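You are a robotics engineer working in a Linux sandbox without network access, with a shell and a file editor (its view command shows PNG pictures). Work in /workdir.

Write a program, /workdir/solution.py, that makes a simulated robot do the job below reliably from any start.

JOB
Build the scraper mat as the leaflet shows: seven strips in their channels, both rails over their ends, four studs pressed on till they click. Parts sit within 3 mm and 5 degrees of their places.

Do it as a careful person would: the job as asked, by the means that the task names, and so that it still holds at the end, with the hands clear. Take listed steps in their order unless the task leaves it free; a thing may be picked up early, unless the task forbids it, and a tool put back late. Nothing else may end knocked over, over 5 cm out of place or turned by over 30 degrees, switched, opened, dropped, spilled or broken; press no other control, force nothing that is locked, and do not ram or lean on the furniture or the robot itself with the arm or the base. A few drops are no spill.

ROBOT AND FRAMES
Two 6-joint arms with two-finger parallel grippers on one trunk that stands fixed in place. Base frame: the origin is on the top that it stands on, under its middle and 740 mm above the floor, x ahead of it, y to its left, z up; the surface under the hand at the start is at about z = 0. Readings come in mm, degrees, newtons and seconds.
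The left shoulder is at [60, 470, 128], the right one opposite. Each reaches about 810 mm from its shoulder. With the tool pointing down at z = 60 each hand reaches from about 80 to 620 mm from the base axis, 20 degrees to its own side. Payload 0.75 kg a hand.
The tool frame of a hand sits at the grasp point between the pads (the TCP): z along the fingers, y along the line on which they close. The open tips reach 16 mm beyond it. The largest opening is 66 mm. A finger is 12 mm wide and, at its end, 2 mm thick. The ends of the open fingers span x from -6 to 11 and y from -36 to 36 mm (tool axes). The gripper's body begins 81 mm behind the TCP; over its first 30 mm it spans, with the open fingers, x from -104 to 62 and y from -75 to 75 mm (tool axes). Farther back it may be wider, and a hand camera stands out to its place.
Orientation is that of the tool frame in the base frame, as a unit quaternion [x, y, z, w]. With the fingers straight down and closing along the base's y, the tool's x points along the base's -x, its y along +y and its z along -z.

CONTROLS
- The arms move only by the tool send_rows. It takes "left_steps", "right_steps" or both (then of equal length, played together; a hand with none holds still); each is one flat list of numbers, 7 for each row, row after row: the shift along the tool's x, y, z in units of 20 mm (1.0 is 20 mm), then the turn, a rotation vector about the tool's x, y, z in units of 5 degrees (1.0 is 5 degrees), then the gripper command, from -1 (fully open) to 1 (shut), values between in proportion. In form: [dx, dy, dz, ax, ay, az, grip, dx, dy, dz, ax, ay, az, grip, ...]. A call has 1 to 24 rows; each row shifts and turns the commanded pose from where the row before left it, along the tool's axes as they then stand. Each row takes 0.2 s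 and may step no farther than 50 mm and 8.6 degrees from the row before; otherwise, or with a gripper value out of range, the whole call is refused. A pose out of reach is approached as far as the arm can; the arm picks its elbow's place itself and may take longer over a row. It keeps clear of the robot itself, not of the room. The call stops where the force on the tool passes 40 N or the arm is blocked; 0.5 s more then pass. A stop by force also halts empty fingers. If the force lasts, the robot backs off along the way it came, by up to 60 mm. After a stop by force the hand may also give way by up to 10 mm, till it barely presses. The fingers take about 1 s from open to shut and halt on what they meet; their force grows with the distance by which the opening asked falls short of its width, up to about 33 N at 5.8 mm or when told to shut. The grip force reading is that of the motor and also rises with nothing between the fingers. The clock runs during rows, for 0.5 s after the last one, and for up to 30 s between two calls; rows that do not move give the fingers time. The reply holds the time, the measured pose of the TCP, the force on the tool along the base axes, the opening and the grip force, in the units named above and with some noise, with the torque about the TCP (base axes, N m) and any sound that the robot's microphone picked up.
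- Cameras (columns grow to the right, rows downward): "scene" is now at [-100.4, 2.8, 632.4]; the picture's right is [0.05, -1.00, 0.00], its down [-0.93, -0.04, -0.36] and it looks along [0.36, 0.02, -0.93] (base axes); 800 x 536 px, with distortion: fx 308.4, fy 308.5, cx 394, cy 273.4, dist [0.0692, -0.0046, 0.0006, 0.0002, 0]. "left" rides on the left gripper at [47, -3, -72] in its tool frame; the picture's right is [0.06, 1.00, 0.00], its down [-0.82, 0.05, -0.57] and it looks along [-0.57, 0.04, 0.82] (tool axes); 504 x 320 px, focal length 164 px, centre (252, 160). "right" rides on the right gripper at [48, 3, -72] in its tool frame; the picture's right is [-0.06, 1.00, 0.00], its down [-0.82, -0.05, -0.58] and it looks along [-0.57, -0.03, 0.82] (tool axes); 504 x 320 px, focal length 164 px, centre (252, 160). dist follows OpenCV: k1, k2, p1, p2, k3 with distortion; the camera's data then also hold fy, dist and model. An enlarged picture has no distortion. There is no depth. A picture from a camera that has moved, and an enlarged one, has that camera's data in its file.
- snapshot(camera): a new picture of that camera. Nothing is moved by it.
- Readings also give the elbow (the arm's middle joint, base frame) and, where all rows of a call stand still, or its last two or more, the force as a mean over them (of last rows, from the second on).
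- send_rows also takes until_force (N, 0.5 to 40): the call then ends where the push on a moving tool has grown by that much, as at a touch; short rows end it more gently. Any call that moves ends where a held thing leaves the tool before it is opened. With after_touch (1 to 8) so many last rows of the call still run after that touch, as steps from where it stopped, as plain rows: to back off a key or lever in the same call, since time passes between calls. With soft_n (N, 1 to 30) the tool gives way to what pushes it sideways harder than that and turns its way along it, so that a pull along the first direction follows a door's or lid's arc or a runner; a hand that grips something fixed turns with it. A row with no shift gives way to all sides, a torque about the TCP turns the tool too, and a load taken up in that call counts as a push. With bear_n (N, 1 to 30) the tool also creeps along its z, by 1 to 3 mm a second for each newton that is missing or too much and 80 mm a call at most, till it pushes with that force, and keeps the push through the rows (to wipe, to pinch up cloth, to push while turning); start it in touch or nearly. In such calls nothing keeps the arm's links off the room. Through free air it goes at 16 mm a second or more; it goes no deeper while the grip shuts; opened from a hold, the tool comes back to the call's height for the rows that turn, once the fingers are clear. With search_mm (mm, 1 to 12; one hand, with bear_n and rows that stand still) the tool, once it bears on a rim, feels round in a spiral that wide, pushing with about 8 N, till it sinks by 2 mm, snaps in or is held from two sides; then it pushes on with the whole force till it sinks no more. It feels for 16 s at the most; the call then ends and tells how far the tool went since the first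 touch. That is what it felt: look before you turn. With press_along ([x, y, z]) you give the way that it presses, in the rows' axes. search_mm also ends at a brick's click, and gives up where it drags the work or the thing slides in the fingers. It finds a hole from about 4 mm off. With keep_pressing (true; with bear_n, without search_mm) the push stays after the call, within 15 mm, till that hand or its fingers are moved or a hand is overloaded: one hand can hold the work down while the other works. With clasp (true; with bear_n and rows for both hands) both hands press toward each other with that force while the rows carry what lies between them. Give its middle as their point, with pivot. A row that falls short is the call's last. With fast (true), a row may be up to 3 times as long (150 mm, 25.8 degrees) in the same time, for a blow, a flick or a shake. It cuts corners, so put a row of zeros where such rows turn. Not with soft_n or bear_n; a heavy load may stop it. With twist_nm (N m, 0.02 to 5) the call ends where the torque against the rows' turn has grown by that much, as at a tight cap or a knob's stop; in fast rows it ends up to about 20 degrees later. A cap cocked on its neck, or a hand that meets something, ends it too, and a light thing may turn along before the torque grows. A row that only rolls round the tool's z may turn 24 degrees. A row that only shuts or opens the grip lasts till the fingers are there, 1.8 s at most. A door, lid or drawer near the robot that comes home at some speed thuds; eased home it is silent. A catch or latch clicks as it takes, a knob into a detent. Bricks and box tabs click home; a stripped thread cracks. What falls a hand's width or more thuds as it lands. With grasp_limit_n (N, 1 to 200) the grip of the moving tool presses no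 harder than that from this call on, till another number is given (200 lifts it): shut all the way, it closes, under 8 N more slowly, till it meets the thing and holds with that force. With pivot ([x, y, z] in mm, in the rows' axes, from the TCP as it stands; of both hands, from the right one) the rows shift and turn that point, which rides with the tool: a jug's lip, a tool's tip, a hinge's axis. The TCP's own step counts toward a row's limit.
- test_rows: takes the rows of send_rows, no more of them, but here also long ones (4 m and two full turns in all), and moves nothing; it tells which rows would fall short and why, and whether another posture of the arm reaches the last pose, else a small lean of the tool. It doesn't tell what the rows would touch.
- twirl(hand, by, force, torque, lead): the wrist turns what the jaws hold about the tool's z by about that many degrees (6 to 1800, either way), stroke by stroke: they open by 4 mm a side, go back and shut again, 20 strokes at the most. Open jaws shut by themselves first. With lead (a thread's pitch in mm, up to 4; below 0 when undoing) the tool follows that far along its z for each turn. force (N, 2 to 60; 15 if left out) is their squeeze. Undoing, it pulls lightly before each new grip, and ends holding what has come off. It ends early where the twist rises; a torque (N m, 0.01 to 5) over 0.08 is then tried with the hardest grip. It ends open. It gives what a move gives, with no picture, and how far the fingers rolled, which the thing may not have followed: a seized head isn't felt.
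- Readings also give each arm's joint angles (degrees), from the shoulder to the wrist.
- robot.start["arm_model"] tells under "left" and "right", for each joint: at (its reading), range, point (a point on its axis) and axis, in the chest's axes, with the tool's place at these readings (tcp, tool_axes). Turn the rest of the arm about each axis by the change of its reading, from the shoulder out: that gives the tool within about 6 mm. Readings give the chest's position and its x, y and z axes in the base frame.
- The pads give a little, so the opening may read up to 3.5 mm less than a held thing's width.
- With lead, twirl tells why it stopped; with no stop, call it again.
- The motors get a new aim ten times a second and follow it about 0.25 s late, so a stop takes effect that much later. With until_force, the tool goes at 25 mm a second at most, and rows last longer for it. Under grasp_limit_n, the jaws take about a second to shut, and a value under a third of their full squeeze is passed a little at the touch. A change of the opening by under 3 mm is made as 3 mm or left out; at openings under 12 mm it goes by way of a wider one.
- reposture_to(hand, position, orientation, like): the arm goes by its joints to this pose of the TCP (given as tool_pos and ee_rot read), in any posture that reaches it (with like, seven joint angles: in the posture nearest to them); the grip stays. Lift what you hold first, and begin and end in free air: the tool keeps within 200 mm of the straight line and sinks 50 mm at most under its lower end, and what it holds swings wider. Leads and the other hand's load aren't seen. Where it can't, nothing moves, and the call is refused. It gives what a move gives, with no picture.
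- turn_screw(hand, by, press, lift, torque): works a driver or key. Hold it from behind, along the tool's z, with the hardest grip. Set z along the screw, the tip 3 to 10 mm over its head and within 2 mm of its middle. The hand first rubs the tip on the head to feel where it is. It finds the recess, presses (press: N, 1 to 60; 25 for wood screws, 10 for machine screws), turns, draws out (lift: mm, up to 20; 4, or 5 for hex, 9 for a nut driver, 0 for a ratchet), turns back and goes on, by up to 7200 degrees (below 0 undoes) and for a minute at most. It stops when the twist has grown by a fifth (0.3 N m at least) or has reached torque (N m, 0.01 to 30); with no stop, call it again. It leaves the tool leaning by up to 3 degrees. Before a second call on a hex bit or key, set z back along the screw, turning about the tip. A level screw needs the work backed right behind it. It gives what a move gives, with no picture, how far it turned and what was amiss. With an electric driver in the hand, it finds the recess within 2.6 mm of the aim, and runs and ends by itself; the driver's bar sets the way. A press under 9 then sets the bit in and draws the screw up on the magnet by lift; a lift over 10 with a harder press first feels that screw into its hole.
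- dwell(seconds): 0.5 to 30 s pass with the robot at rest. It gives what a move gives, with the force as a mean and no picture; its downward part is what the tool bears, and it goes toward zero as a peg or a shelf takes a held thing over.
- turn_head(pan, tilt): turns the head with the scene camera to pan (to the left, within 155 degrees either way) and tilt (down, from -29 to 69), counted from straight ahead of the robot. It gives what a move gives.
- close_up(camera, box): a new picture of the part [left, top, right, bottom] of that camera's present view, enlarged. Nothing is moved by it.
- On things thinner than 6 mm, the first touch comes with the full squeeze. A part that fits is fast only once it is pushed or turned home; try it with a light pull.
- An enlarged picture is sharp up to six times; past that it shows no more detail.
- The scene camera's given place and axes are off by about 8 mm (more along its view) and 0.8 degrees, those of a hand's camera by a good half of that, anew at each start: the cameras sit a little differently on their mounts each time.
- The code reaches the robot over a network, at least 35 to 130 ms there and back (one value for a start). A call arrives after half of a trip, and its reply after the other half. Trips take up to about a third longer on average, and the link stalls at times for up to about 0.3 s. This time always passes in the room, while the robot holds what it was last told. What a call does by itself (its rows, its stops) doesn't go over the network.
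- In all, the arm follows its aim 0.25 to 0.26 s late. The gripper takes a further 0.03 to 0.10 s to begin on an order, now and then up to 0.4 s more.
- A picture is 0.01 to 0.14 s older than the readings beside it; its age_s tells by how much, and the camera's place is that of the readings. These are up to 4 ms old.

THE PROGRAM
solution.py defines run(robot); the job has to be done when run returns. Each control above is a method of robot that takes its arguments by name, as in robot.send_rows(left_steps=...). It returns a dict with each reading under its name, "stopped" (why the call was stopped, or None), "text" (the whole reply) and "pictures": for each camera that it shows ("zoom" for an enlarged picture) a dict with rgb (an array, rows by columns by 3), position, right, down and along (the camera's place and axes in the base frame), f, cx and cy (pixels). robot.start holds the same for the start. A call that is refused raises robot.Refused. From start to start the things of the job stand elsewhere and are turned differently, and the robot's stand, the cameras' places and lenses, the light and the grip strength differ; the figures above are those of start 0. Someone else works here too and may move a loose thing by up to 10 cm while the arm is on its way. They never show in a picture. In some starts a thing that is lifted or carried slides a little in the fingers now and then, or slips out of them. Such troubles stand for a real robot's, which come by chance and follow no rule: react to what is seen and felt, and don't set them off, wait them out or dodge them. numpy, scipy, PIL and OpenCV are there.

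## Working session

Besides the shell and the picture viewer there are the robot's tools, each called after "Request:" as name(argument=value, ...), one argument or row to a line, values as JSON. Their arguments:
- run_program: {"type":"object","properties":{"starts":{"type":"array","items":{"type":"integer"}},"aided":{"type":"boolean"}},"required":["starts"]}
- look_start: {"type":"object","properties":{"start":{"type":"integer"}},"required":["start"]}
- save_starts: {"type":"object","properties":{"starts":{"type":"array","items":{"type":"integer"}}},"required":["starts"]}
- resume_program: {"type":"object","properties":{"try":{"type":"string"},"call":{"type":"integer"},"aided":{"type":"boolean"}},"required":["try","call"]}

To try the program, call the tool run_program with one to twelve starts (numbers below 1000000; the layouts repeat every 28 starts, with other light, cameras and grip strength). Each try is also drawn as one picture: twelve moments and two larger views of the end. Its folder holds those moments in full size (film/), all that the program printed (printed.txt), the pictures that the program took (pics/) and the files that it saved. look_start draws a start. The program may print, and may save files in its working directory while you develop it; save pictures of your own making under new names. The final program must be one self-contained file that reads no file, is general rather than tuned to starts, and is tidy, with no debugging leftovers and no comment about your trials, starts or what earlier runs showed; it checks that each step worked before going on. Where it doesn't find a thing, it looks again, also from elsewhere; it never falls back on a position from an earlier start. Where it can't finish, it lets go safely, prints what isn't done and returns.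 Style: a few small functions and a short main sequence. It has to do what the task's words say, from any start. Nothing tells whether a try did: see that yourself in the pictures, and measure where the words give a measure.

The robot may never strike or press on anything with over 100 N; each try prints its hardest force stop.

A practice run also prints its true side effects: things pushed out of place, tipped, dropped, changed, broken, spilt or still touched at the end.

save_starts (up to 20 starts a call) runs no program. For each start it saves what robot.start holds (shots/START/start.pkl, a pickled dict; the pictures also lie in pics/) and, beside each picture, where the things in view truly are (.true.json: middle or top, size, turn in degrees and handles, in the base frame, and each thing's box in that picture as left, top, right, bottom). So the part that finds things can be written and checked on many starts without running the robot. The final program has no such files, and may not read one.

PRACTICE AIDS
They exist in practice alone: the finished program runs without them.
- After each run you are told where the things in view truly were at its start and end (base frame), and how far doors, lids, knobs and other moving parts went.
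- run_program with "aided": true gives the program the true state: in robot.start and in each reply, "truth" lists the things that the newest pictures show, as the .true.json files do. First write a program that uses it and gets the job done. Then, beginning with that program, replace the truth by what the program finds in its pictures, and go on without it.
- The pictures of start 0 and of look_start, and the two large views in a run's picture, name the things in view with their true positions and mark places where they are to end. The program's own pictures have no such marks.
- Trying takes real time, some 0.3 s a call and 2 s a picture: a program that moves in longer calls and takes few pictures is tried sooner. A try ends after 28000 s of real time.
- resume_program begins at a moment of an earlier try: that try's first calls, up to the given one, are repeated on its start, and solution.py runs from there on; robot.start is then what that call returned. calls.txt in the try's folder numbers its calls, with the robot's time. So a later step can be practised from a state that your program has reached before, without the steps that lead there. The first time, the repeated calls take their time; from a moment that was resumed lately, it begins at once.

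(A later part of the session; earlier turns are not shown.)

```bash
cd /workdir; cat src/e_job.py
```

```text
# ---------------------------------------------------------------- the job

COUNTS = {"leaflet": 1, "green": 1, "red": 2, "brush": 2, "grey": 2, "rail": 2, "stud": 4}
ATTEMPTS = 20       # moves for one step, counting those that hand a part over or set it upright
PECKS = [pose(x, y) for x, y in ((0, 0), (0, 0), (1, 0), (-0.5, 0.9), (-0.5, -0.9))]


@dataclass(eq=False)
class Step:
    """A part and its place on the bed."""
    kind: str
    place: np.ndarray
    done: bool = False
    clicked: bool = False
    coaxed: int = 0


def layers():
    """The leaflet's steps: the strips from the middle outward, the rails, the studs."""
    return ([Step(STRIPS[abs(k)], pose(0, PITCH * k, CHANNEL_FLOOR)) for k in (0, 1, -1, 2, -2, 3, -3)],
            [Step("rail", pose(x, 0, BED_TOP, rz=90)) for x in (PIN_X, -PIN_X)],
            [Step("stud", pose(x, y, RAIL_TOP + 1)) for x, y in PINS])


class Scene:
    """What is known of the table."""

    def __init__(self, robot):
        self.head, self.stand = Head(robot), Thing("robot", pose())
        self.fitted, self.loose = {}, []
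        self.handled = self.before = None       # the part last taken in this step, and the table before it
        for pan, tilt in ((0, 60), (0, 50), (20, 60), (-20, 60)):
            self.head.turn(pan, tilt)
            self.bed = self.head.find_bed()
            if self.bed:
                return
        raise Trouble("the bed isn't to be seen")

    @property
    def mat(self):
        return [self.bed, *self.fitted.values()]

    @property
    def things(self):
        return self.mat + self.loose + [self.stand]

    def marks(self, arm):
        """What the hand can take its bearings from."""
        return self.mat + [t for t in self.loose if t.kind in SIZES and t is not arm.held and not t.askew_in]

    def put_bed(self, place):
        self.bed.pose = place
        for step, part in self.fitted.items():
            part.pose = place @ step.place

    def follow_bed(self, arm=None, within=2):
        """The bed isn't fixed: finds it again near its place. Gives the picture, and whether that shows it."""
        view, seen = self.head.close_up(self.bed), Thing("bed", self.bed.pose)
        view.solids = arm.solids() if arm else []
        shown = refit(seen, [view], self.things, sliding(seen, within), 20 * within).mean() > 0.6
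        if shown:
            self.put_bed(seen.pose)
        return view, shown

    def view_bed(self):
        """A picture of the bed, wherever it now is."""
        view, shown = self.follow_bed()
        for place in [] if shown else [self.bed.pose] + candidates(self.head.view(), "bed", []):
            if not shown:
                self.put_bed(place)
                view, shown = self.follow_bed(within=8)[0], self.follow_bed()[1]
        if not shown:
            raise Trouble("the bed isn't to be seen")
        return view

    def shows_in_place(self, step):
        """Whether the step's part sits in its place; it then belongs to the mat."""
        self.fitted.pop(step, None)
        self.loose = besides(self.handled, self.loose)
        square = [thing for thing in self.loose if not thing.askew_in]
        view, part = self.view_bed(), Thing(step.kind, self.bed.pose @ step.place)
        if lies_there(part, view, self.mat + square, 2.5):
            self.fitted[step], self.loose = part, square
        elif self.missing(step.kind) and refit(part, [view], self.things, tumbling(part, 3)).min() > 0.85:
            self.loose.append(Thing(step.kind, part.pose, view))
        return step in self.fitted

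    def missing(self, kind):
        return COUNTS[kind] - sum(thing.kind == kind for thing in self.things)

    def find(self, kind, view, closer, before=None):
        if self.missing(kind):
            places = candidates(view, kind, self.things, before)
            if before and self.handled:
                places.insert(1, level(self.handled.pose))
            self.loose += search(view, places, closer, kind, self.missing(kind), self.things)

    def survey(self, wanted):
        """Checks where the loose things lie, and searches for the missing ones."""
        whole = self.head.view()
        self.before = self.before or whole
        self.loose = [thing for thing in self.loose if lies_there(thing, whole, self.things, 3)]
        for kind in COUNTS:
            if kind != wanted or not self.handled:
                self.find(kind, whole, self.head.close_up)
        self.find(wanted, whole, self.head.close_up, self.before)


def park(scene, arms):
    for arm in arms:
        if not arm.parked():
            arm.travel(arm.home, scene.things)


def look_round(scene, arms, kind):
    """Searches from elsewhere: with each hand's camera, and past the arms while they stand differently."""
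    missing = scene.missing(kind)
    for arm in arms:
        side = np.sign(arm.shoulder[1])
        for x, y, turn in ((340, 150, -20), (420, 430, 10), (260, 620, 60), (190, 230, -100)):
            hand = pose(x, side * y, 130, rz=side * turn) @ DOWN
            if scene.missing(kind) == missing and clearance(apply(hand, BODY), scene.things).min() > 25:
                arm.travel(hand, scene.things)
                scene.find(kind, scene.head.view(), scene.head.close_up, scene.before)
                with suppress(Trouble):
                    view = arm.look(scene.marks(arm), scene.things)
                    scene.find(kind, view, lambda thing: view, view)
        park(scene, arms)


def aim_at(scene, arm, thing):
    """Finds the hand's place, and that of the thing under it."""
    view = arm.look(scene.marks(arm) + [thing] * bool(thing.askew_in), scene.things)
    views, spread = ([view, thing.askew_in], tumbling(thing, 3)) if thing.askew_in else ([view], sliding(thing, 2))
    match = refit(thing, views, scene.things, spread)
    if match.mean() < 0.8:
        _, share, seen = recognise(view, thing.kind, level(thing.pose @ thing.stance()), besides(thing, scene.things))
        if share > 0.9 and norm(six(inv(thing.pose) @ seen.pose)[3:]) < 25:
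            thing.pose, match = seen.pose, (share, share)
        elif share > 0.9 and abs(seen.quarters()) != abs(thing.quarters()):
            thing.pose, thing.askew_in = seen.pose, seen.askew_in
            raise Trouble("it lies another way up")
    if match[0] < 0.33 or match[1] < 0.5:
        raise Trouble("it is no longer there")


def pick(scene, carry):
    arm, thing, approach = carry.arm, carry.thing, carry.approach
    between = width(thing.kind, carry.hold)
    room = finger_room(thing.pose @ approach, between + 11, besides(thing, scene.things))
    arm.opening = between + 11 + np.clip(room - 4, 0, 10)
    arm.travel(pose(z=62) @ thing.pose @ approach, scene.things)
    aim_at(scene, arm, thing)
    arm.reach(pose(z=9) @ thing.pose @ approach @ pose(z=-8), 2.5)
    aim_at(scene, arm, thing)
    scene.handled = thing
    arm.reach(thing.pose @ approach, 1.5, 5)
    arm.take(thing, carry.hold, between)


def put_down(scene, arm, spot):
    arm.travel(RAISED @ spot @ inv(arm.grip), scene.things)
    with suppress(Trouble):
        arm.watch_part(arm.look(scene.marks(arm), scene.things), scene.head.close_up(arm.held), scene.things)
    arm.reach(pose(z=8) @ spot @ inv(arm.grip), 3, 10)
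    arm.move(pose(z=-2) @ spot @ inv(arm.grip), step=4)
    arm.let_go()


def sight(scene, arm, bed_hidden=False):
    """Measures afresh where the bed, the hand and the part in it are."""
    above, _ = scene.follow_bed(arm)
    arm.watch_part(arm.view() if bed_hidden else arm.look(scene.mat, scene.things), above, scene.things)


def lay_strip(scene, arm, place, turn):
    """Sets one corner into the channel, slides it against the walls, lays the strip flat and eases it back."""
    side = np.sign(arm.shoulder[1])

    def at(end, wall, depth, pitch, roll):
        corner = pose(115.8 - end, side * (12.6 - wall), BED_TOP - CHANNEL_FLOOR - depth)
        tilted = corner @ pose(ry=pitch) @ pose(rx=-side * roll) @ pose(-115, -side * 12, 0)
        return scene.bed.pose @ place @ tilted @ turn @ inv(arm.grip)

    arm.reach(at(6, 5, -10, 3, 12), 2, 10)
    sight(scene, arm)
    arm.reach(at(6, 5, -6, 3, 12), 1.2)
    for stage in ((6, 5, 7.5, 3, 12), (-3, 5, 8, 3, 12), (-3, 5, 7, 0, 12), (-2, -2.5, 7, 0, 12),
                  (-1, -1.5, 8, 0, 0), (3.5, 0, 8, 0, 0)):
        arm.move(at(*stage), step=4)


def thread_on(scene, arm, place, turn):
    """Lowers a rail or a stud over the pins; where it comes to stand on them, lifts it and aims again."""
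    trim = pose(-0.6 * (arm.held.kind == "stud"))       # a held stud looks a little farther from the camera than it is

    def at(height, shift=pose()):
        return pose(z=height - place[2, 3]) @ scene.bed.pose @ place @ shift @ turn @ inv(arm.grip) @ trim

    for shift in PECKS:
        arm.reach(at(PIN_TOP + 10), 2, 6)
        for within in (1, 0.8):
            sight(scene, arm, arm.held.kind == "rail")
            arm.reach(at(PIN_TOP + 3, shift), within)
        arm.move(at(PIN_TOP - 3, shift), step=2)
        arm.move(at(18, shift), step=3)
        if arm.held.pose[2, 3] < 23.2 and norm((arm.held.pose - scene.bed.pose @ place)[:2, 3]) < 2.7:
            return
    raise Trouble("it doesn't go over the pins")


def fit(scene, carry, step):
    """Carries a part to its place on the bed and fits it there."""
    arm, turn = carry.arm, inv(scene.bed.pose @ step.place) @ carry.goal
    inward = 0.4 * (scene.bed.pose[:2, 3] - carry.goal[:2, 3]) * (step.kind == "rail")      # for a good view
    arm.travel(pose(*inward) @ RAISED @ carry.goal @ inv(arm.grip), scene.things)
    sight(scene, arm)
    arm.clicked = False
    (lay_strip if step.kind in STRIPS else thread_on)(scene, arm, step.place, turn)
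    arm.let_go()
    step.clicked = arm.clicked


def press(scene, planner, step):
    """Presses a stud with the shut fingertips, harder and harder, till it clicks."""
    stud = scene.fitted[step]
    carry = planner.next_carry([stud], stud.pose)
    arm, hand = carry.arm, carry.goal @ carry.hold
    lean = hand[:2, 2]
    corner = lean * (8 + 4 / max(0.2, norm(lean)))      # leaning tips touch with their rear corner, and give way
    tips = pose(*(stud.pose - hand)[:2, 3] + corner, PIN_TOP + 7 - hand[2, 3]) @ hand
    arm.opening, arm.clicked = 0, False
    arm.travel(pose(z=40) @ tips, scene.things)
    for height in (14, 6):
        arm.look(scene.mat, scene.things)
        arm.reach(pose(z=height) @ tips, height / 6, 10)
    try:
        arm.move(pose(z=-5) @ tips, step=2)
        base = arm.joints
        for newtons in range(10, 44, 3):
            if not arm.clicked:
                arm.push(base, newtons)
        arm.push(base, 0)
    finally:
        step.clicked = arm.clicked
    arm.withdraw()


def raised_end(rail, place):
    """Where one end of a rail still stands on its pin while the other has gone down, if it does."""
    ends = [place @ pose(x) for x in (PIN_Y, -PIN_Y)]
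    holes = apply(rail.pose, [(PIN_Y, 0, 0), (-PIN_Y, 0, 0)])
    low, high = sorted(((holes[norm(holes - end[:3, 3], axis=1).argmin()] - end[:3, 3], end) for end in ends),
                       key=lambda pair: pair[0][2])
    if low[0][2] < 8 and norm(low[0][:2]) < 5 and norm(high[0][:2]) < 8:
        return high[1]


def coax_rail(scene, planner, rail, end):
    """Rocks the raised end of a rail between the open fingers, till it drops over its pin."""
    raised = Thing("rail", pose(z=PIN_TOP - BED_TOP - 1) @ end)
    carry = planner.carry(raised, raised.pose[None], without=rail)
    if not carry.arm:
        raise Trouble("no arm reaches it")
    arm, cage = carry.arm, raised.pose @ carry.hold
    arm.opening, scene.handled = 44, rail
    arm.travel(RAISED @ cage, scene.things)
    arm.look(scene.mat + [rail], scene.things)
    arm.reach(cage, 1.5, 5)
    arm.move(*[cage @ pose(y=y) for y in (10, -10, 0)], step=1.5)
    arm.rise()


def bring(scene, arms, step, attempt):
    """Brings a part one move nearer to its place; one that has fallen comes first."""
    scene.survey(step.kind)
    if scene.missing(step.kind) and (scene.handled or not any(t.kind == step.kind for t in scene.loose)):
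        look_round(scene, arms, step.kind)
    parts = [thing for thing in scene.loose if thing.kind == step.kind]
    parts = [part for part in parts if part.askew_in or part.quarters()][:1] or parts
    if not parts:
        raise Trouble("it isn't to be found")
    planner, place = Planner(arms, scene.things, attempt), scene.bed.pose @ step.place
    end = raised_end(parts[0], place) if step.kind == "rail" else None
    if end is not None and step.coaxed < 2:
        step.coaxed += 1
        return coax_rail(scene, planner, parts[0], end)
    carry, step.coaxed = planner.next_carry(parts, place), 0
    pick(scene, carry)
    if norm(carry.goal[:3, 3] - place[:3, 3]) < 1:
        fit(scene, carry, step)
    else:
        put_down(scene, carry.arm, carry.goal)


def recover(scene, arm):
    """After a mishap: lifts the hand, and lays a part that it still holds back where it came from, or else down."""
    for attempt in range(4):
        with suppress(Trouble):
            if arm.held and (attempt > 1 or arm.gap < 3):
                arm.let_go()
            arm.withdraw()
            if arm.held:
                put_down(scene, arm, arm.source)
            return


def advance(scene, arms, step, attempt):
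    """Makes the step's next move; true once the scene camera shows it done, and a stud has been heard to click."""
    park(scene, arms)
    if step.kind == "stud" and step.clicked:
        scene.fitted[step] = Thing("stud", scene.bed.pose @ step.place)
        return True
    if not scene.shows_in_place(step):
        bring(scene, arms, step, attempt)
    elif step.kind == "stud":
        press(scene, Planner(arms, scene.things, attempt), step)
    else:
        return True
    return False


def do_step(scene, arms, step):
    """Goes on with a step, through mishaps, till it is done; gives whether it is."""
    step.done, scene.handled, scene.before = False, None, None
    for attempt in range(ATTEMPTS):
        try:
            step.done = advance(scene, arms, step, attempt)
        except Trouble as trouble:
            print(f"{step.kind}: {trouble}")
            for arm in arms:
                if not arm.parked():
                    recover(scene, arm)
        if step.done:
            return True
    park(scene, arms)
    return False


def run(robot):
    arms = [Arm(robot, side) for side in ("left", "right")]
    strips, rails, studs = layers()
    try:
        for arm in arms:
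            arm.find_fingers()
        scene = Scene(robot)
        twice = 2 * strips + 2 * rails      # the second round checks each layer before it is covered
        if all(do_step(scene, arms, step) for step in twice):
            for step in studs:
                do_step(scene, arms, step)
    except Trouble as trouble:
        print(trouble)
    left = [step.kind for step in strips + rails + studs if not step.done]
    print("Not done: " + ", ".join(left) if left else "The mat is built.")
```

```bash
cd /workdir; cat src/a_geom.py
```

```text
"""Builds the scraper mat: seven strips, two rails, four press studs.

Lengths are in mm and angles in degrees; poses are 4 x 4 matrices. The arms' own readings are
only rough, so every grasp and every fit is guided by outlines of the parts seen in the pictures.
The file goes from the tools (poses, shapes, pictures, arms, planning) to the job; run is at its end.
"""
from contextlib import suppress
from dataclasses import dataclass
from functools import cache
from itertools import product

import cv2
import numpy as np
from scipy import ndimage
from scipy.spatial.transform import Rotation

inv, norm = np.linalg.inv, np.linalg.norm


# ---------------------------------------------------------------- poses

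def pose(x=0.0, y=0.0, z=0.0, rx=0.0, ry=0.0, rz=0.0):
    """The pose with this place and rotation vector."""
    T = np.eye(4)
    T[:3, :3] = Rotation.from_rotvec([rx, ry, rz], degrees=True).as_matrix()
    T[:3, 3] = x, y, z
    return T


def six(T):
    """Place and rotation vector of a pose."""
    return np.r_[T[:3, 3], Rotation.from_matrix(T[:3, :3]).as_rotvec(degrees=True)]


def frame(axes, place):
    T = pose(*place)
    T[:3, :3] = Rotation.from_matrix(np.transpose(axes)).as_matrix()
    return T


def apply(T, points):
    """The points moved by a pose, or by each in a stack of poses."""
    return np.asarray(points) @ T[..., :3, :3].swapaxes(-1, -2) + (T[:3, 3] if T.ndim == 2 else T[:, None, :3, 3])


def heading(T):
    return np.degrees(np.arctan2(T[1, 0], T[0, 0]))


def level(T, z=0.0):
    """The pose laid flat at this height."""
    return pose(T[0, 3], T[1, 3], z, rz=heading(T))


UP = np.array([0.0, 0.0, 1.0])
DOWN = np.diag([-1.0, 1.0, -1.0, 1.0])


# ---------------------------------------------------------------- shapes

# Brightness, redness and blueness from the logarithms of red, green and blue.
TINTS = np.array([[1 / 3, 1 / 3, 1 / 3], [1, -1, 0], [-0.5, -0.5, 1]])
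# How the inside of an outline differs from the outside in these.
DARK, LIGHT, METAL, SHINY, YELLOW, RED, GREEN, SLATE, BLACK = range(9)
LOOKS = np.array([[-1, 0, 0], [2.3, 0, 0], [0, 0, 3], [1.5, 0, 3], [0, 0, -0.5], [0, 0.4, 0], [0, -0.8, 0],
                  [-0.6, 0, 3], [-0.2, 0, 0]]) @ TINTS


def line(a, b, front, back, look, step=4.0):
    """Points of an edge that shows where the face on its left is turned to the eye, and the other away.

    Each row holds the point, the edge's direction, the two faces' normals and the look.
    """
    way = np.subtract(b, a) / norm(np.subtract(b, a))
    count = max(1, int((norm(np.subtract(b, a)) - 3) / step))
    points = np.add(a, b) / 2 + step * (np.arange(count)[:, None] - (count - 1) / 2) * way
    return np.c_[points, np.tile([*way, *front, *back, look], (count, 1))]


def sides(corners):
    """The sides of a polygon, each with how densely it is sampled."""
    return [(a, b, 2 if norm(b - a) < 40 else 4) for a, b in zip(corners, np.roll(corners, -1, 0))]


def face(corners, z, look, up=UP):
    """The outline of a level face, or of a mark on one."""
    return np.vstack([line((*a, z), (*b, z), up, -up, look, step) for a, b, step in sides(corners[::int(up[2])])])


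def prism(corners, foot, top, look, ends=None):
    """The edges of a prism, from whichever side it is seen. Its short sides may look different."""
    rows, normals = [], [np.cross((*(b - a), 0), UP) / norm(b - a) for a, b, _ in sides(corners)]
    for i, (a, b, step) in enumerate(sides(corners)):
        rim = ends if ends is not None and step == 2 else look
        for p, q, one, other, *rest in (((*a, top), (*b, top), UP, normals[i], rim, step),
                                        ((*a, foot), (*b, foot), normals[i], -UP, rim, step),
                                        ((*a, top), (*a, foot), normals[i], normals[i - 1], look, 2)):
            rows += [line(p, q, one, other, *rest), line(q, p, other, one, *rest)]
    return np.vstack(rows)


def oblong(x, y):
    return np.array([(x, y), (-x, y), (-x, -y), (x, -y)])


def circle(radius, count):
    angles = np.arange(count) * 2 * np.pi / count
    return radius * np.c_[np.cos(angles), np.sin(angles)]


def block(x, y, z0, z1, at=(0, 0)):
    """A solid as the half-spaces n . p <= d that bound it."""
    return np.c_[np.vstack([np.eye(3), -np.eye(3)]), [x + at[0], y + at[1], z1, x - at[0], y - at[1], -z0]]


def drum(radius, top, at=(0, 0)):
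    return np.vstack([np.c_[circle(1, 12), np.zeros(12), radius + circle(1, 12) @ at], [0, 0, 1, top], [0, 0, -1, 0]])


def finger_solids(gap):
    """The fingers in the hand's frame, which lies midway between their tips."""
    return [solid for s in (1, -1) for solid in (
        np.array([[0, -s, -0.07, 1.5 - gap / 2], [0, s, 0.45, gap / 2 + 3], [1, 0, 0.2, 6.3], [-1, 0, 0.37, 6.1],
                  [0, 0, 1, 1.2], [0, 0, -1, 100]]), block(15.5, 17.5, -100, -48, (0, s * (gap / 2 + 25))))]


def finger_edges(gap):
    lines = [((10.2, 13, -26.7), (5.4, 2.6, -2.7), 14), ((3, 0.2, 0), (-4, 0.2, 0), 6),
             ((-6.1, 0.3, -3.7), (-18.7, 3.8, -38.7), 14)]
    rows = np.vstack([np.c_[np.linspace(a, b, n), np.tile(np.subtract(b, a), (n, 1)), np.full(n, BLACK)]
                      for a, b, n in lines]) + [0, gap / 2, 0, 0, 0, 0, 0]
    return np.vstack([rows, rows * [1, -1, 1, -1, 1, -1, 1]])


CHANNEL_FLOOR, BED_TOP, RAIL_TOP, PIN_TOP = 5.0, 12.0, 20.0, 27.0
PITCH, PIN_X, PIN_Y = 36.0, 108.0, 138.0
STRIPS = ("green", "red", "brush", "grey")
SIZES = {"rail": (300, 32, 8), "stud": (20, 20, 12), **{kind: (230, 22, 22) for kind in STRIPS}}
PINS = [(x, y) for y in (PIN_Y, -PIN_Y) for x in (PIN_X, -PIN_X)]
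SOLIDS = {"bed": [block(125, 150, 0, 10.5)] + [block(3, 3, 0, PIN_TOP, pin) for pin in PINS],
          "robot": [drum(52, 30), drum(26, 160)] + [drum(radius, top, (60, y)) for y in (470, -470)
                                                    for radius, top in ((102, 22), (68, 80), (45, 160))],
          "rail": [block(150, 16, 0, 8)],
          "stud": [drum(9.3, 11.5)],
          "leaflet": [np.vstack([block(190, 210, 0, 270), [-0.91, 0, 0.42, 0]])],
          **{kind: [block(115, 12, 0, 6), block(88.7, 10.9, 6, 21.2)] for kind in STRIPS}}


@cache
def outline(kind):
    """The edges by which a thing is known; its long axis is x, its underside z = 0."""
    if kind == "bed":
        rims = [face(oblong(115.8, 12.6)[::-1] + (0, PITCH * k), BED_TOP, LIGHT)[::2] for k in range(-3, 4)]
        return np.vstack([prism(oblong(125, 149.8), 2.2, BED_TOP, DARK), *rims])
    if kind == "leaflet":
        corners = [(46, 210, 100), (0, 210, 0), (0, -210, 0), (46, -210, 100)]
        return np.vstack([line(a, b, (-1, 0, 0.46), (1, 0, -0.46), METAL, 8) for a, b in zip(corners, corners[1:])])
    if kind == "rail":
        holes = [face(circle(3.8, 12) + (x, 0), 8, DARK) for x in (PIN_Y, -PIN_Y)]
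        return np.vstack([prism(oblong(150.2, 16.1), 0, 8, METAL), *holes])
    if kind == "stud":
        return np.vstack([prism(circle(9.65, 32), 0.8, 10.9, YELLOW), face(circle(3.4, 12), 0, DARK, -UP)])
    width, foot, top = (10.7, 6.4, 20.8) if kind == "brush" else (11.1, 7.3, 21.1)
    pile = prism(oblong(88.7, width), foot, top, {"red": RED, "green": GREEN}.get(kind, SLATE), DARK)
    plate = prism(oblong(115.2, 12), 0, 6, METAL)
    by_pile = (abs(plate[:, 0]) < 92) & (plate[:, 2] == 6)
    plate[by_pile, 12] = SHINY
    return np.vstack([pile, plate[~by_pile | (plate[:, 8] < 1)]])


@dataclass(eq=False)
class Thing:
    kind: str
    pose: np.ndarray
    askew_in: object = None     # the picture that shows it, if it doesn't lie squarely on the table

    def solids(self):
        return [(self.pose, planes) for planes in SOLIDS[self.kind]]

    def points(self):
        return apply(self.pose, outline(self.kind)[::3, :3])

    def edges(self, eye):
        """Points, directions and looks of the outline as it shows from that eye."""
        rows = outline(self.kind)
        rays = apply(inv(self.pose), eye) - rows[:, :3]
        matt = ~np.isin(rows[:, 12], (METAL, SHINY))        # upright metal only mirrors the table
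        front, back = (((rays * normals).sum(1) > 0) & (matt | (normals @ self.pose[2, :3] > 0.4))
                       for normals in (rows[:, 6:9], rows[:, 9:12]))
        rows = rows[front & ~back]
        return np.c_[apply(self.pose, rows[:, :3]), rows[:, 3:6] @ self.pose[:3, :3].T, rows[:, 12]]

    def quarters(self):
        """By how many quarter turns it has toppled."""
        x, y, z = self.pose[2, :3]
        tipped = np.arctan2(np.hypot(x, y), z) if self.kind == "stud" else -np.arctan2(y, z) * (self.kind in STRIPS)
        return round(tipped * 2 / np.pi)

    def stance(self):
        """A frame in its middle, with z through the side that lies uppermost."""
        middle, turn = pose(z=SIZES.get(self.kind, (0, 0, 0))[2] / 2), 90 * self.quarters()
        if self.kind == "stud":
            return middle @ pose(rz=np.degrees(np.arctan2(*self.pose[2, 1::-1])) * (turn == 90)) @ pose(ry=turn)
        return middle @ pose(rx=turn)

    def middle(self):
        return (self.pose @ self.stance())[:3, 3]


def hidden(eye, points, solids):
    """Which points lie behind one of the solids."""
    covered = np.zeros(len(points), bool)
    for T, planes in solids:
        start = apply(inv(T), eye)
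        rays = apply(inv(T), points) - start
        rate = rays @ planes[:, :3].T + 1e-9
        cross = (planes[:, 3] - 0.5 - planes[:, :3] @ start) / rate
        enter = np.where(rate < 0, cross, 0).max(1)
        leave = np.where(rate > 0, cross, 1).min(1)
        covered |= enter < np.minimum(leave, 1 - 0.5 / norm(rays, axis=1))
    return covered


def besides(thing, things):
    return [other for other in things if other is not thing]


def clearance(points, things):
    """About how far each point is from the nearest of the things; negative inside one."""
    return np.min([(apply(inv(T), points) @ planes[:, :3].T - planes[:, 3]).max(-1)
                   for thing in things for T, planes in thing.solids()], 0)


# ---------------------------------------------------------------- pictures

class View:
    """One undistorted picture, with the pose of its camera."""

    def __init__(self, picture, camera_pose=None, solids=()):
        self.rgb = picture["rgb"].astype(np.float32)
        self.f, self.centre = picture["f"], np.array([picture["cx"] - 0.5, picture["cy"] - 0.5])
        self.given = frame([picture[k] for k in ("right", "down", "along")], picture["position"])
        self.pose = self.given if camera_pose is None else camera_pose
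        self.solids = list(solids)      # what is in the way: the fingers

    def project(self, points):
        c = apply(inv(self.pose), points)
        return self.centre + self.f * c[..., :2] / np.maximum(c[..., 2:], 1e-3)

    def shows(self, points, margin=4):
        uv = self.project(points)
        return ((uv > margin) & (uv < np.array(self.rgb.shape[1::-1]) - 1 - margin)).all(-1)

    def sample(self, uv):
        uv = uv.astype(np.float32)
        return 8 + cv2.remap(self.rgb, uv[..., 0], uv[..., 1], cv2.INTER_LINEAR, borderMode=cv2.BORDER_REPLICATE)

    def edges(self, things, others=()):
        """The edges of the things that nothing hides in this picture."""
        eye = self.pose[:3, 3]
        rows = np.vstack([thing.edges(eye) for thing in things])
        rows = rows[self.shows(rows[:, :3])]
        things = {*things, *others}
        strips = [thing for thing in things if thing.kind in STRIPS]
        if strips:      # the rim of a filled channel no longer shows
            rows = rows[(rows[:, 6] != LIGHT) | (clearance(rows[:, :3], strips) > 3)]
        over_bed = hidden(eye, 3 * rows[:, :3] - 2 * eye, [s for t in things if t.kind == "bed" for s in t.solids()])
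        rows[over_bed & (rows[:, 6] == METAL), 6] = SHINY
        rows = rows[~over_bed | (rows[:, 6] != SLATE)]      # dark sides hardly show against the bed
        return rows[~hidden(eye, rows[:, :3], self.solids + [s for thing in things for s in thing.solids()])]


def probe(view, edges, pivot, reach):
    """Searches across each edge. Gives how far a move about the pivot shifts it in the picture,
    and for each shift (half pixels from -reach to reach) the nearest step in the picture."""
    points = edges[:, :3]
    uv = view.project(points)
    along = view.project(points + 0.01 * edges[:, 3:6]) - uv
    along /= norm(along, axis=1, keepdims=True)
    outward = along[:, ::-1] * [-1, 1]
    rates = np.stack([((view.project(apply(pivot @ pose(*step) @ inv(pivot), points)) - uv) * outward).sum(1)
                      for step in 0.01 * np.eye(6)], 1) / 0.01
    shifts = np.arange(-reach, reach + 0.1, 0.5)
    profile = sum(view.sample((uv + t * along)[:, None] + shifts[:, None] * outward[:, None])
                  for t in (-2.4, -1.2, 0, 1.2, 2.4))
    slope = (-2 * ndimage.gaussian_filter1d(profile, 1.6, 1, order=1, mode="nearest")
             / ndimage.gaussian_filter1d(profile, 7, 1, mode="nearest") * LOOKS[edges[:, 6:].astype(int)]).sum(2)
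    before, after = np.roll(slope, 1, 1), np.roll(slope, -1, 1)
    peak = (slope > 0.035) & (slope > before) & (slope >= after)
    peak &= slope > 0.45 * ndimage.maximum_filter1d(slope, 17)
    peak[:, [0, -1]] = False
    place = shifts + 0.25 * (after - before) / np.maximum(2 * slope - before - after, 1e-6)
    row, column = ndimage.distance_transform_edt(~peak, sampling=[1e3, 1], return_indices=True)[1]
    return rates, np.where(row == np.arange(len(uv))[:, None], place[row, column], 1e3)


def align(sightings, pivot, spread, tries=1):
    """Moves edges till they match their pictures.

    sightings are pairs of a view and its edges; spread is how far they may be off, along and
    about the pivot's axes. Gives the move, the shares of the edges across the pivot's x and y
    that match, and how sure the move is.
    """
    sightings = [(view, edges) for view, edges in sightings if len(edges)]
    stiffness = np.diag(1 / np.square(spread))
    if not sightings:
        return np.eye(4), np.zeros(2), stiffness
    total = np.zeros(6)
    for reach, widths, count in ((40, (10, 7, 5, 4, 3, 2, 2), tries), (8, (2.5, 2, 1.5), 1), (5, (1.5, 1.2, 1.2), 1)):
        move = pivot @ pose(*total) @ inv(pivot)
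        found = [probe(view, np.c_[apply(move, e[:, :3]), e[:, 3:6] @ move[:3, :3].T, e[:, 6]],
                       pivot @ pose(*total), reach) for view, e in sightings]
        rates, nearest = (np.vstack(parts) for parts in zip(*found))
        steps = np.random.default_rng(0).normal(size=(count, 6)) * spread
        steps[0] = 0
        for width in widths:
            shift = steps @ rates.T
            column = np.clip(np.round(2 * (shift + reach)), 0, 4 * reach).astype(int)
            miss = nearest[np.arange(len(rates)), column] - shift
            weight = 1 / (1 + (miss / width) ** 2) ** 2
            firm = (weight[:, None] * rates.T) @ rates / (4 * width ** 2) + stiffness
            pull = (weight * miss) @ rates / (4 * width ** 2) - (total + steps) @ stiffness
            steps += np.linalg.solve(firm, pull[..., None])[..., 0]
        best = np.argmax(np.sqrt(weight).sum(1) - 2 * np.square((total + steps) / spread).sum(1))
        total = six(pose(*total) @ pose(*steps[best]))
    matching, telling = abs(miss[0]) < 1.2 + 0.4 * norm(rates[:, :3], axis=1), abs(rates[:, :2]) + 1e-4
    return pivot @ pose(*total) @ inv(pivot), matching @ telling / telling.sum(0), firm[0]
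```

```bash
cd /workdir; cat src/b_find.py src/d_plan.py
```

```text
# ---------------------------------------------------------------- finding things

# Brightness, redness and blueness against the table's, how much they vary, and the patch that has them.
COLOURS = {"bed": ((-1.2, -0.05, 0.17), (0.45, 0.15, 0.1), (250, 300, 10)),
           "leaflet": ((0.3, -0.02, 0.09), (0.45, 0.15, 0.05), (40, 420, 0)),
           "green": ((-0.9, -0.43, 0.02), (0.6, 0.18, 0.2), (180, 22, 16)),
           "red": ((-1.0, 0.8, -0.38), (0.6, 0.3, 0.25), (180, 22, 16)),
           "brush": ((-1.4, -0.03, 0.13), (0.45, 0.15, 0.1), (180, 22, 16)),
           "grey": ((-0.6, -0.03, 0.14), (0.25, 0.15, 0.06), (180, 22, 16)),
           "rail": ((0.15, -0.02, 0.11), (0.4, 0.15, 0.045), (300, 28, 7)),
           "stud": ((-0.5, 0.18, -1.2), (0.6, 0.25, 0.45), (20, 20, 8))}
CELL = 4.0
TABLE = np.stack(np.meshgrid(np.arange(-140, 760, CELL), np.arange(-860, 860, CELL), [0.0],
                             indexing="ij"), -1)[:, :, 0]


def tints(view, points):
    return np.log(view.sample(view.project(points))) @ TINTS.T


def table_tint(view):
    """The table's colour in this picture: the commonest among the lighter and warmer ones."""
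    middle = TABLE[50:180:2, 70:-70:2]
    seen = tints(view, middle)[view.shows(middle)]
    seen = seen[seen[:, 0] > np.percentile(seen[:, 0], 30)]
    return np.median(seen[seen[:, 2] < np.percentile(seen[:, 2], 70)], 0)


def likeness(view, kind, points):
    colour, spread, _ = COLOURS[kind]
    return np.exp(-0.5 * np.square((tints(view, points) - table_tint(view) - colour) / spread).sum(-1))


def patch_scores(kind, turn, alike, metal):
    """How well a thing of this kind, turned so, fits the colours round each cell of the table."""
    length, width, _ = COLOURS[kind][2]
    span = int(np.hypot(length, width) / 2 / CELL) + 8
    grid = np.stack(np.mgrid[-span:span + 1, -span:span + 1, 0:1], -1)[:, :, 0] * CELL
    x, y, _ = np.moveaxis(apply(pose(rz=-turn), grid), -1, 0)
    out = np.maximum(abs(x - (kind == "leaflet") * length / 2) - length / 2, abs(y) - width / 2)
    inside, around = out < 0, (out > 8) & (out < 20) & ((x < length) | (kind != "leaflet"))
    scores = cv2.filter2D(alike, -1, inside / inside.sum() - around / around.sum(), borderType=cv2.BORDER_CONSTANT)
    if kind in STRIPS:
        tabs = (abs(abs(x) - 105) < 9) & (abs(y) < 10)
        scores *= 0.5 + np.minimum(0.5, cv2.filter2D(metal, -1, tabs / tabs.sum()))
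    return scores


def candidates(view, kind, known, before=None):
    """Poses, the best first, where a patch of this kind's colour and size shows.

    With an earlier picture, what has changed since counts too: it may have fallen there, any way up.
    """
    points = TABLE + [0, 0, COLOURS[kind][2][2]]
    free = view.shows(points) & (np.hypot(points[..., 0] - 60, abs(points[..., 1]) - 380) < 720)
    solids = view.solids + [solid for thing in known for solid in thing.solids()]
    free[free] = ~hidden(view.pose[:3, 3], points[free], solids)
    alike, metal = likeness(view, kind, points), likeness(view, "rail", TABLE + [0, 0, 6])
    if before:
        change = tints(view, points) - table_tint(view) - tints(before, points) + table_tint(before)
        changed = np.clip(norm(change * (1, 2, 3), axis=-1) / 0.25 - 0.5, 0, 1) * before.shows(points)
        alike, free = np.maximum(alike, metal * (kind in STRIPS)), 0.4 * free + 0.6 * changed
    turns = {"stud": [0], "bed": range(-45, 45, 3), "leaflet": range(-30, 30, 2)}.get(kind, range(-90, 90, 3))
    scores = [patch_scores(kind, turn, alike * free, metal) for turn in turns]
    best, which = np.max(scores, 0), np.argmax(scores, 0)
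    peaks = np.argwhere((best == ndimage.maximum_filter(best, 9)) & (best > (0.1 if before else 0.3)))
    return [pose(*TABLE[i, j], rz=turns[which[i, j]]) for i, j in sorted(peaks, key=lambda p: -best[tuple(p)])[:8]]


def refit(thing, views, others, spread, tries=40):
    """Moves the thing to where the pictures show it. Gives the shares of its ends and sides that they bear out."""
    sightings = [(view, view.edges([thing], others)) for view in views]
    move, match, _ = align(sightings, thing.pose @ thing.stance(), np.array(spread), tries)
    thing.pose = move @ thing.pose
    return match


def sliding(thing, mm):
    """How far off a thing may be that stays flat on its support."""
    return [mm, mm, 0.01, 0.01, 0.01, mm * (4 if thing.kind == "stud" else 0.3)]


def tumbling(thing, mm):
    """How far off a thing may be that lies anyhow."""
    return [mm, mm, 2, 10, 10, 4 * mm] if thing.kind == "stud" else [mm, mm, 7, 2 * mm + 2, 3, 0.4 * mm]


def lies_there(thing, view, others, within):
    """Whether the picture shows the thing where it is thought to be."""
    seen = Thing(thing.kind, thing.pose)
    ends, sides = refit(seen, [view], besides(thing, others), [2, 2, 0.01, 0.01, 0.01, 0.7])
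    shown = ends > (0.6 if thing.kind == "stud" else 0.75) and sides > (0.2 if ends > 0.97 else 0.4)
    return shown and norm(seen.points() - thing.points(), axis=1).max() < within


def landings(view, kind, place, known):
    """The ways in which a thing may have come to rest that shows at this place."""
    if kind == "stud":
        turns = [pose(), pose(ry=180)] + [pose(rz=a) @ pose(ry=b) for a in range(0, 360, 45) for b in (90, 40, 140)]
    else:
        turns = [pose(rx=a) for a in {"leaflet": [0], "rail": [0, 35, -35]}.get(kind, range(0, 360, 45))]
    middle = apply(place, (0, 0, COLOURS[kind][2][2]))
    ray = (view.pose[:3, 3] - middle) / (view.pose[2, 3] - middle[2])
    for turn in turns:
        thing = Thing(kind, pose(*middle, rz=heading(place)) @ turn)
        thing.pose = thing.pose @ pose(*-thing.stance()[:3, 3])
        lifts = (np.arange(0, 60, 2) - thing.points()[:, 2].min())[:, None] * ray
        if (thing.pose @ thing.stance())[2, 2] > 0.99:
            yield Thing(kind, pose(*lifts[0]) @ thing.pose)
        room = clearance(thing.points() + lifts[:, None], known).min(1)
        if room.min() < 6 and kind != "leaflet":        # it may lie on something
            for lift in lifts[(room > -2) & np.r_[True, room[:-1] <= -2]]:
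                yield Thing(kind, pose(*lift) @ thing.pose, view)


def home_in(thing, view, known):
    """Refits a thing that is only roughly placed. Where its sides match and its ends don't, tries it farther along."""
    spread, start, long = tumbling if thing.askew_in else sliding, thing.pose, thing.kind != "stud"
    for shift in (0, 35, -35):
        thing.pose = start @ pose(shift)
        refit(thing, [view], known, np.multiply(spread(thing, 5), [3 if long else 1, 1, 1, 1, 1, 1]), 100)
        match = refit(thing, [view], known, spread(thing, 1.5), 10)
        if match[0] > 0.3 or match[1] < 0.6 or not long:
            break
    return match


def recognise(view, kind, place, known):
    """The thing at this place, lying in the way that explains the picture best, and how well it does."""
    options = [(0, 0, None)]
    for thing in landings(view, kind, place, known):
        match = home_in(thing, view, known)
        sunk = min(clearance(thing.points(), known).min(), thing.points()[:, 2].min())
        if match.min() > 0.3 and stands_free(thing, known) and sunk > (-9 if thing.askew_in else -3):
            odd = bool(thing.askew_in) + bool(thing.quarters())
            score = (match.mean() - 0.45 - 0.04 * odd) * len(view.edges([thing], known)) ** 0.5
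            options.append((score, match.mean(), thing))
    return max(options, key=lambda option: option[0])


def stands_free(thing, known):
    """Whether it is neither inside a known thing nor just another sighting of one."""
    twins = [other for other in known if other.kind == thing.kind]
    return clearance(thing.middle(), known) > 2 and all(norm(thing.middle() - t.middle()) > 18 for t in twins)


def has_its_colour(view, thing):
    """Whether an upright strip's pile is more like its kind's than like any other's."""
    if thing.kind not in STRIPS or thing.quarters():
        return True
    pile = apply(thing.pose, [list(product(range(-80, 81, 4), (-5, 0, 5), [21]))])
    return max(STRIPS, key=lambda kind: likeness(view, kind, pile).mean()) == thing.kind


def search(view, places, closer, kind, count, known):
    """Up to so many more things of this kind at these places in the view; closer gives a good picture of a thing."""
    found, doubtful = [], []
    for place in places:
        if len(found) < count:
            score, match, thing = recognise(closer(Thing(kind, place)), kind, place, known + found)
            if score > 1.5 and match > 0.68 and has_its_colour(view, thing):
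                found += [thing] * bool(match > 0.82)
                doubtful.append((score, thing))
    for _, thing in sorted(doubtful, key=lambda option: -option[0]):
        if len(found) < count and stands_free(thing, known + found):
            found.append(thing)
    return found


class Head:
    """The scene camera. Its errors are measured on the bed, whose shape is known."""

    def __init__(self, robot):
        self.robot, self.error = robot, np.eye(4)

    def turn(self, pan, tilt):
        self.robot.turn_head(pan=pan, tilt=tilt)
        self.lens = self.robot.snapshot(camera="scene")["pictures"]["scene"]

    def view(self, points=None):
        """A new picture: the whole view, or enlarged round these points."""
        lens = self.lens
        size = np.array(lens["rgb"].shape[1::-1])
        middle, half = size / 2, size / 2
        if points is not None:
            seen = apply(inv(View(lens).given @ self.error), points)
            matrix = np.array([[lens["f"], 0, lens["cx"]], [0, lens["f"], lens["cy"]], [0, 0, 1]])
            uv = cv2.projectPoints(seen, np.zeros(3), np.zeros(3), matrix, lens.get("dist"))[0][:, 0]
            half = half * np.clip(((np.ptp(uv, axis=0) + 30) / size).max(), 1 / 6, 1)
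            middle = np.clip((uv.min(0) + uv.max(0)) / 2, half, size - half)
        box = [int(v) for v in np.r_[middle - half, middle + half]]
        view = View(self.robot.close_up(camera="scene", box=box)["pictures"]["zoom"])
        view.pose = view.given @ self.error
        return view

    def close_up(self, thing):
        return self.view(thing.points())

    def find_bed(self):
        for place in candidates(self.view(), "bed", []):
            bed = Thing("bed", place)
            view = self.close_up(bed)
            for mm, tries in ((8, 200), (5, 40), (5, 40)):
                match = refit(bed, [view], [], [mm, mm, 2.5 * mm, 0.7, 0.7, 0.2 * mm], tries)
                view.pose = level(bed.pose) @ inv(bed.pose) @ view.pose
                bed.pose = level(bed.pose)
            if match.min() > 0.7:
                self.error = inv(view.given) @ view.pose
                return bed


# ---------------------------------------------------------------- planning

RELAY = 5.0         # the cost of laying a part down on the way
SPOTS = np.array([pose(x, y, rz=turn) for x in range(110, 480, 20) for y in range(-520, 521, 20)
                  for turn in range(0, 180, 30)])


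@dataclass
class Carry:
    """An arm takes a thing from where it lies to a goal."""
    cost: float
    arm: Arm = None
    thing: Thing = None
    hold: np.ndarray = None         # the hand's pose in the thing's frame
    approach: np.ndarray = None     # and before it grips, when it may tilt to keep off a wall
    goal: np.ndarray = None


@cache
def grasps(kind):
    """Ways to hold a part, the plainest first: their cost, the hand's pose about the middle, and the approach."""
    tilts = (0, 8, -8, 15, -15, 30, -30) if kind in STRIPS else (0,)
    shifts = (0,) if kind == "stud" else (0, 18, -18)
    tips = {"rail": -0.5, "stud": -1}.get(kind, 1)
    options = []
    for lean, tilt, x, shallow in product((0, 12, -12, 24, -24, 34, -34, 44), tilts, shifts, (0, 1)):
        height = tips + shallow * SIZES[kind][2] / 4 + abs(lean) / 20       # a leaning tip's corner reaches lower
        options.append((2 * (lean / 22) ** 2 + (tilt / 8) ** 2 + (x / 8) ** 2 + 3 * shallow,
                        *(pose(x, 0, height, rx=roll) @ pose(ry=lean) @ DOWN for roll in (0, tilt))))
    return sorted(options, key=lambda option: option[0])


def ways_round(thing):
    """The turns about the vertical after which the thing can be taken alike."""
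    step = 180 if thing.kind != "stud" else 90 if thing.quarters() else 30
    return np.array([pose(rz=turn) for turn in range(0, 360, step)])


def width(kind, hold):
    return SIZES[kind][2 if abs(hold[2, 1]) > 0.7 else 1]


def finger_room(hand, opening, things):
    backs = [(x * (5 + 0.37 * h), y * (opening / 2 + 1.4 + 0.43 * h), -h)
             for x, y, h in product((1, -1), (1, -1), (0, 10, 20))]
    return clearance(apply(hand, backs), things).min(-1)


def cheapest(carries):
    return min(carries, key=lambda carry: carry.cost)


class Planner:
    """Chooses the arm, the grasp and the goal of a carry. In later attempts a whim makes it try other ones."""

    def __init__(self, arms, things, attempt):
        self.arms, self.things = arms, things
        self.whim, self.chance = np.clip(attempt - 1, 0, 6), np.random.default_rng(attempt)

    def easiest(self, arm, hands, opening, things, costs=0, limit=np.inf):
        """Of these poses of the hand, the cost and the number of the least awkward one to come down to."""
        spans = arm.aims(RAISED @ hands)[1]
        spare, off_shoulder = FULL_SPAN - norm(spans, axis=1), norm(spans[:, :2], axis=1)
        if spare.max() < 0:
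            return np.inf, 0
        forearm = norm(arm.shoulder[:2] + np.linspace(0.7, 1, 9)[:, None, None] * spans[:, :2], axis=2)
        off_trunk, body = np.minimum(forearm.min(0), forearm[-1] - 15), apply(hands, BODY)
        room = np.minimum(clearance(body, things), body[..., 2] + 3).min(1)
        lacks = np.maximum(0, [(55 - spare) / 18, (195 - off_shoulder) / 10, (92 - off_trunk) / 5,
                               (30 - room) / 10, (3 - finger_room(hands, opening, things)) / 4])
        costs = costs + np.square(lacks).sum(0) + self.whim * self.chance.random(len(hands))
        costs[(spare < 0) | (room < 8)] = np.inf
        best = np.inf, 0
        for i in np.argsort(costs)[:40]:
            if costs[i] < min(best[0], limit):
                best = min(best, (costs[i] + arm.strain(hands[i]), i))
        return best

    def carry(self, thing, goals, costs=0, without=None):
        """The best carry of the thing to one of these poses, which have these costs."""
        others = [other for other in self.things if other not in (thing, without)]
        best, frames = Carry(np.inf), thing.stance() @ ways_round(thing)
        for (cost, grasp, approach), arm in product(grasps(thing.kind), self.arms):
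            if cost > 0.7 * best.cost:
                break
            for turned in frames:
                opening = width(thing.kind, turned @ grasp) + 10
                hand = thing.pose @ turned @ approach
                taking = cost + self.easiest(arm, hand[None], opening, others, limit=best.cost - cost)[0]
                if taking < best.cost:
                    placing, i = self.easiest(arm, goals @ turned @ grasp, opening, others, costs, best.cost - taking)
                    carry = Carry(taking + placing, arm, thing, turned @ grasp, turned @ approach, goals[i])
                    best = cheapest([best, carry])
        return best

    def free_spots(self, thing):
        """The places on the table where the thing has room, and how much."""
        length, breadth, _ = SIZES[thing.kind]
        axis = np.linspace((breadth - length, 0, 6), (length - breadth, 0, 6), 11) / 2
        room = clearance(apply(SPOTS, axis), besides(thing, self.things)).min(1) - breadth / 2
        return SPOTS[room > 10], room[room > 10]

    def righting(self, thing):
        """Lays a toppled part down so far turned that it tips back by a quarter turn; failing that, just as it is."""
        spots, room = (values[::7] for values in self.free_spots(thing))
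        spots, room = np.vstack([spots, spots @ pose(rz=180)]), np.r_[room, room]
        costs = norm(spots[:, :2, 3] - thing.pose[:2, 3], axis=1) / 150 + (np.maximum(0, 40 - room) / 12) ** 2
        tipped = pose(z=11, ry=70) if thing.kind == "stud" else pose(z=19, rx=48 * np.sign(thing.quarters()))
        turns = ways_round(thing) if abs(thing.quarters()) == 2 else [pose()]
        carry = cheapest(self.carry(thing, spots @ tipped @ turn @ inv(thing.stance()), costs) for turn in turns)
        if carry.cost > 5 * RELAY:
            plain = self.carry(thing, spots @ pose(z=11) @ inv(thing.stance()), costs + 4 * RELAY)
            carry = cheapest([carry, plain])
        return carry

    def relays(self, thing, goals):
        """Carries to spots between the arms from where the goals are easier to reach, at the cost of both legs."""
        spots, room = self.free_spots(thing)
        chosen = []
        for spot in spots[np.argsort(norm(spots[:, :2, 3] - (130, 0), axis=1) / 10 - np.minimum(room, 35))]:
            if len(chosen) < 3 and all(norm(spot[:2, 3] - other[:2, 3]) > 50 for other in chosen):
                chosen.append(spot)
                first = self.carry(thing, spot @ ways_round(thing))
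                first.cost = max(first.cost, self.carry(Thing(thing.kind, spot), goals, without=thing).cost) + RELAY
                yield first

    def next_carry(self, parts, place):
        """The best carry of one of these parts toward the place."""
        if parts[0].quarters():
            carries = [self.righting(parts[0])]
        else:
            goals = place @ ways_round(parts[0])
            carries = [self.carry(part, goals) for part in parts]
            if cheapest(carries).cost > RELAY:
                carries += [carry for part in parts for carry in self.relays(part, goals)]
        if cheapest(carries).cost == np.inf:
            raise Trouble("no arm reaches it")
        return cheapest(carries)
```

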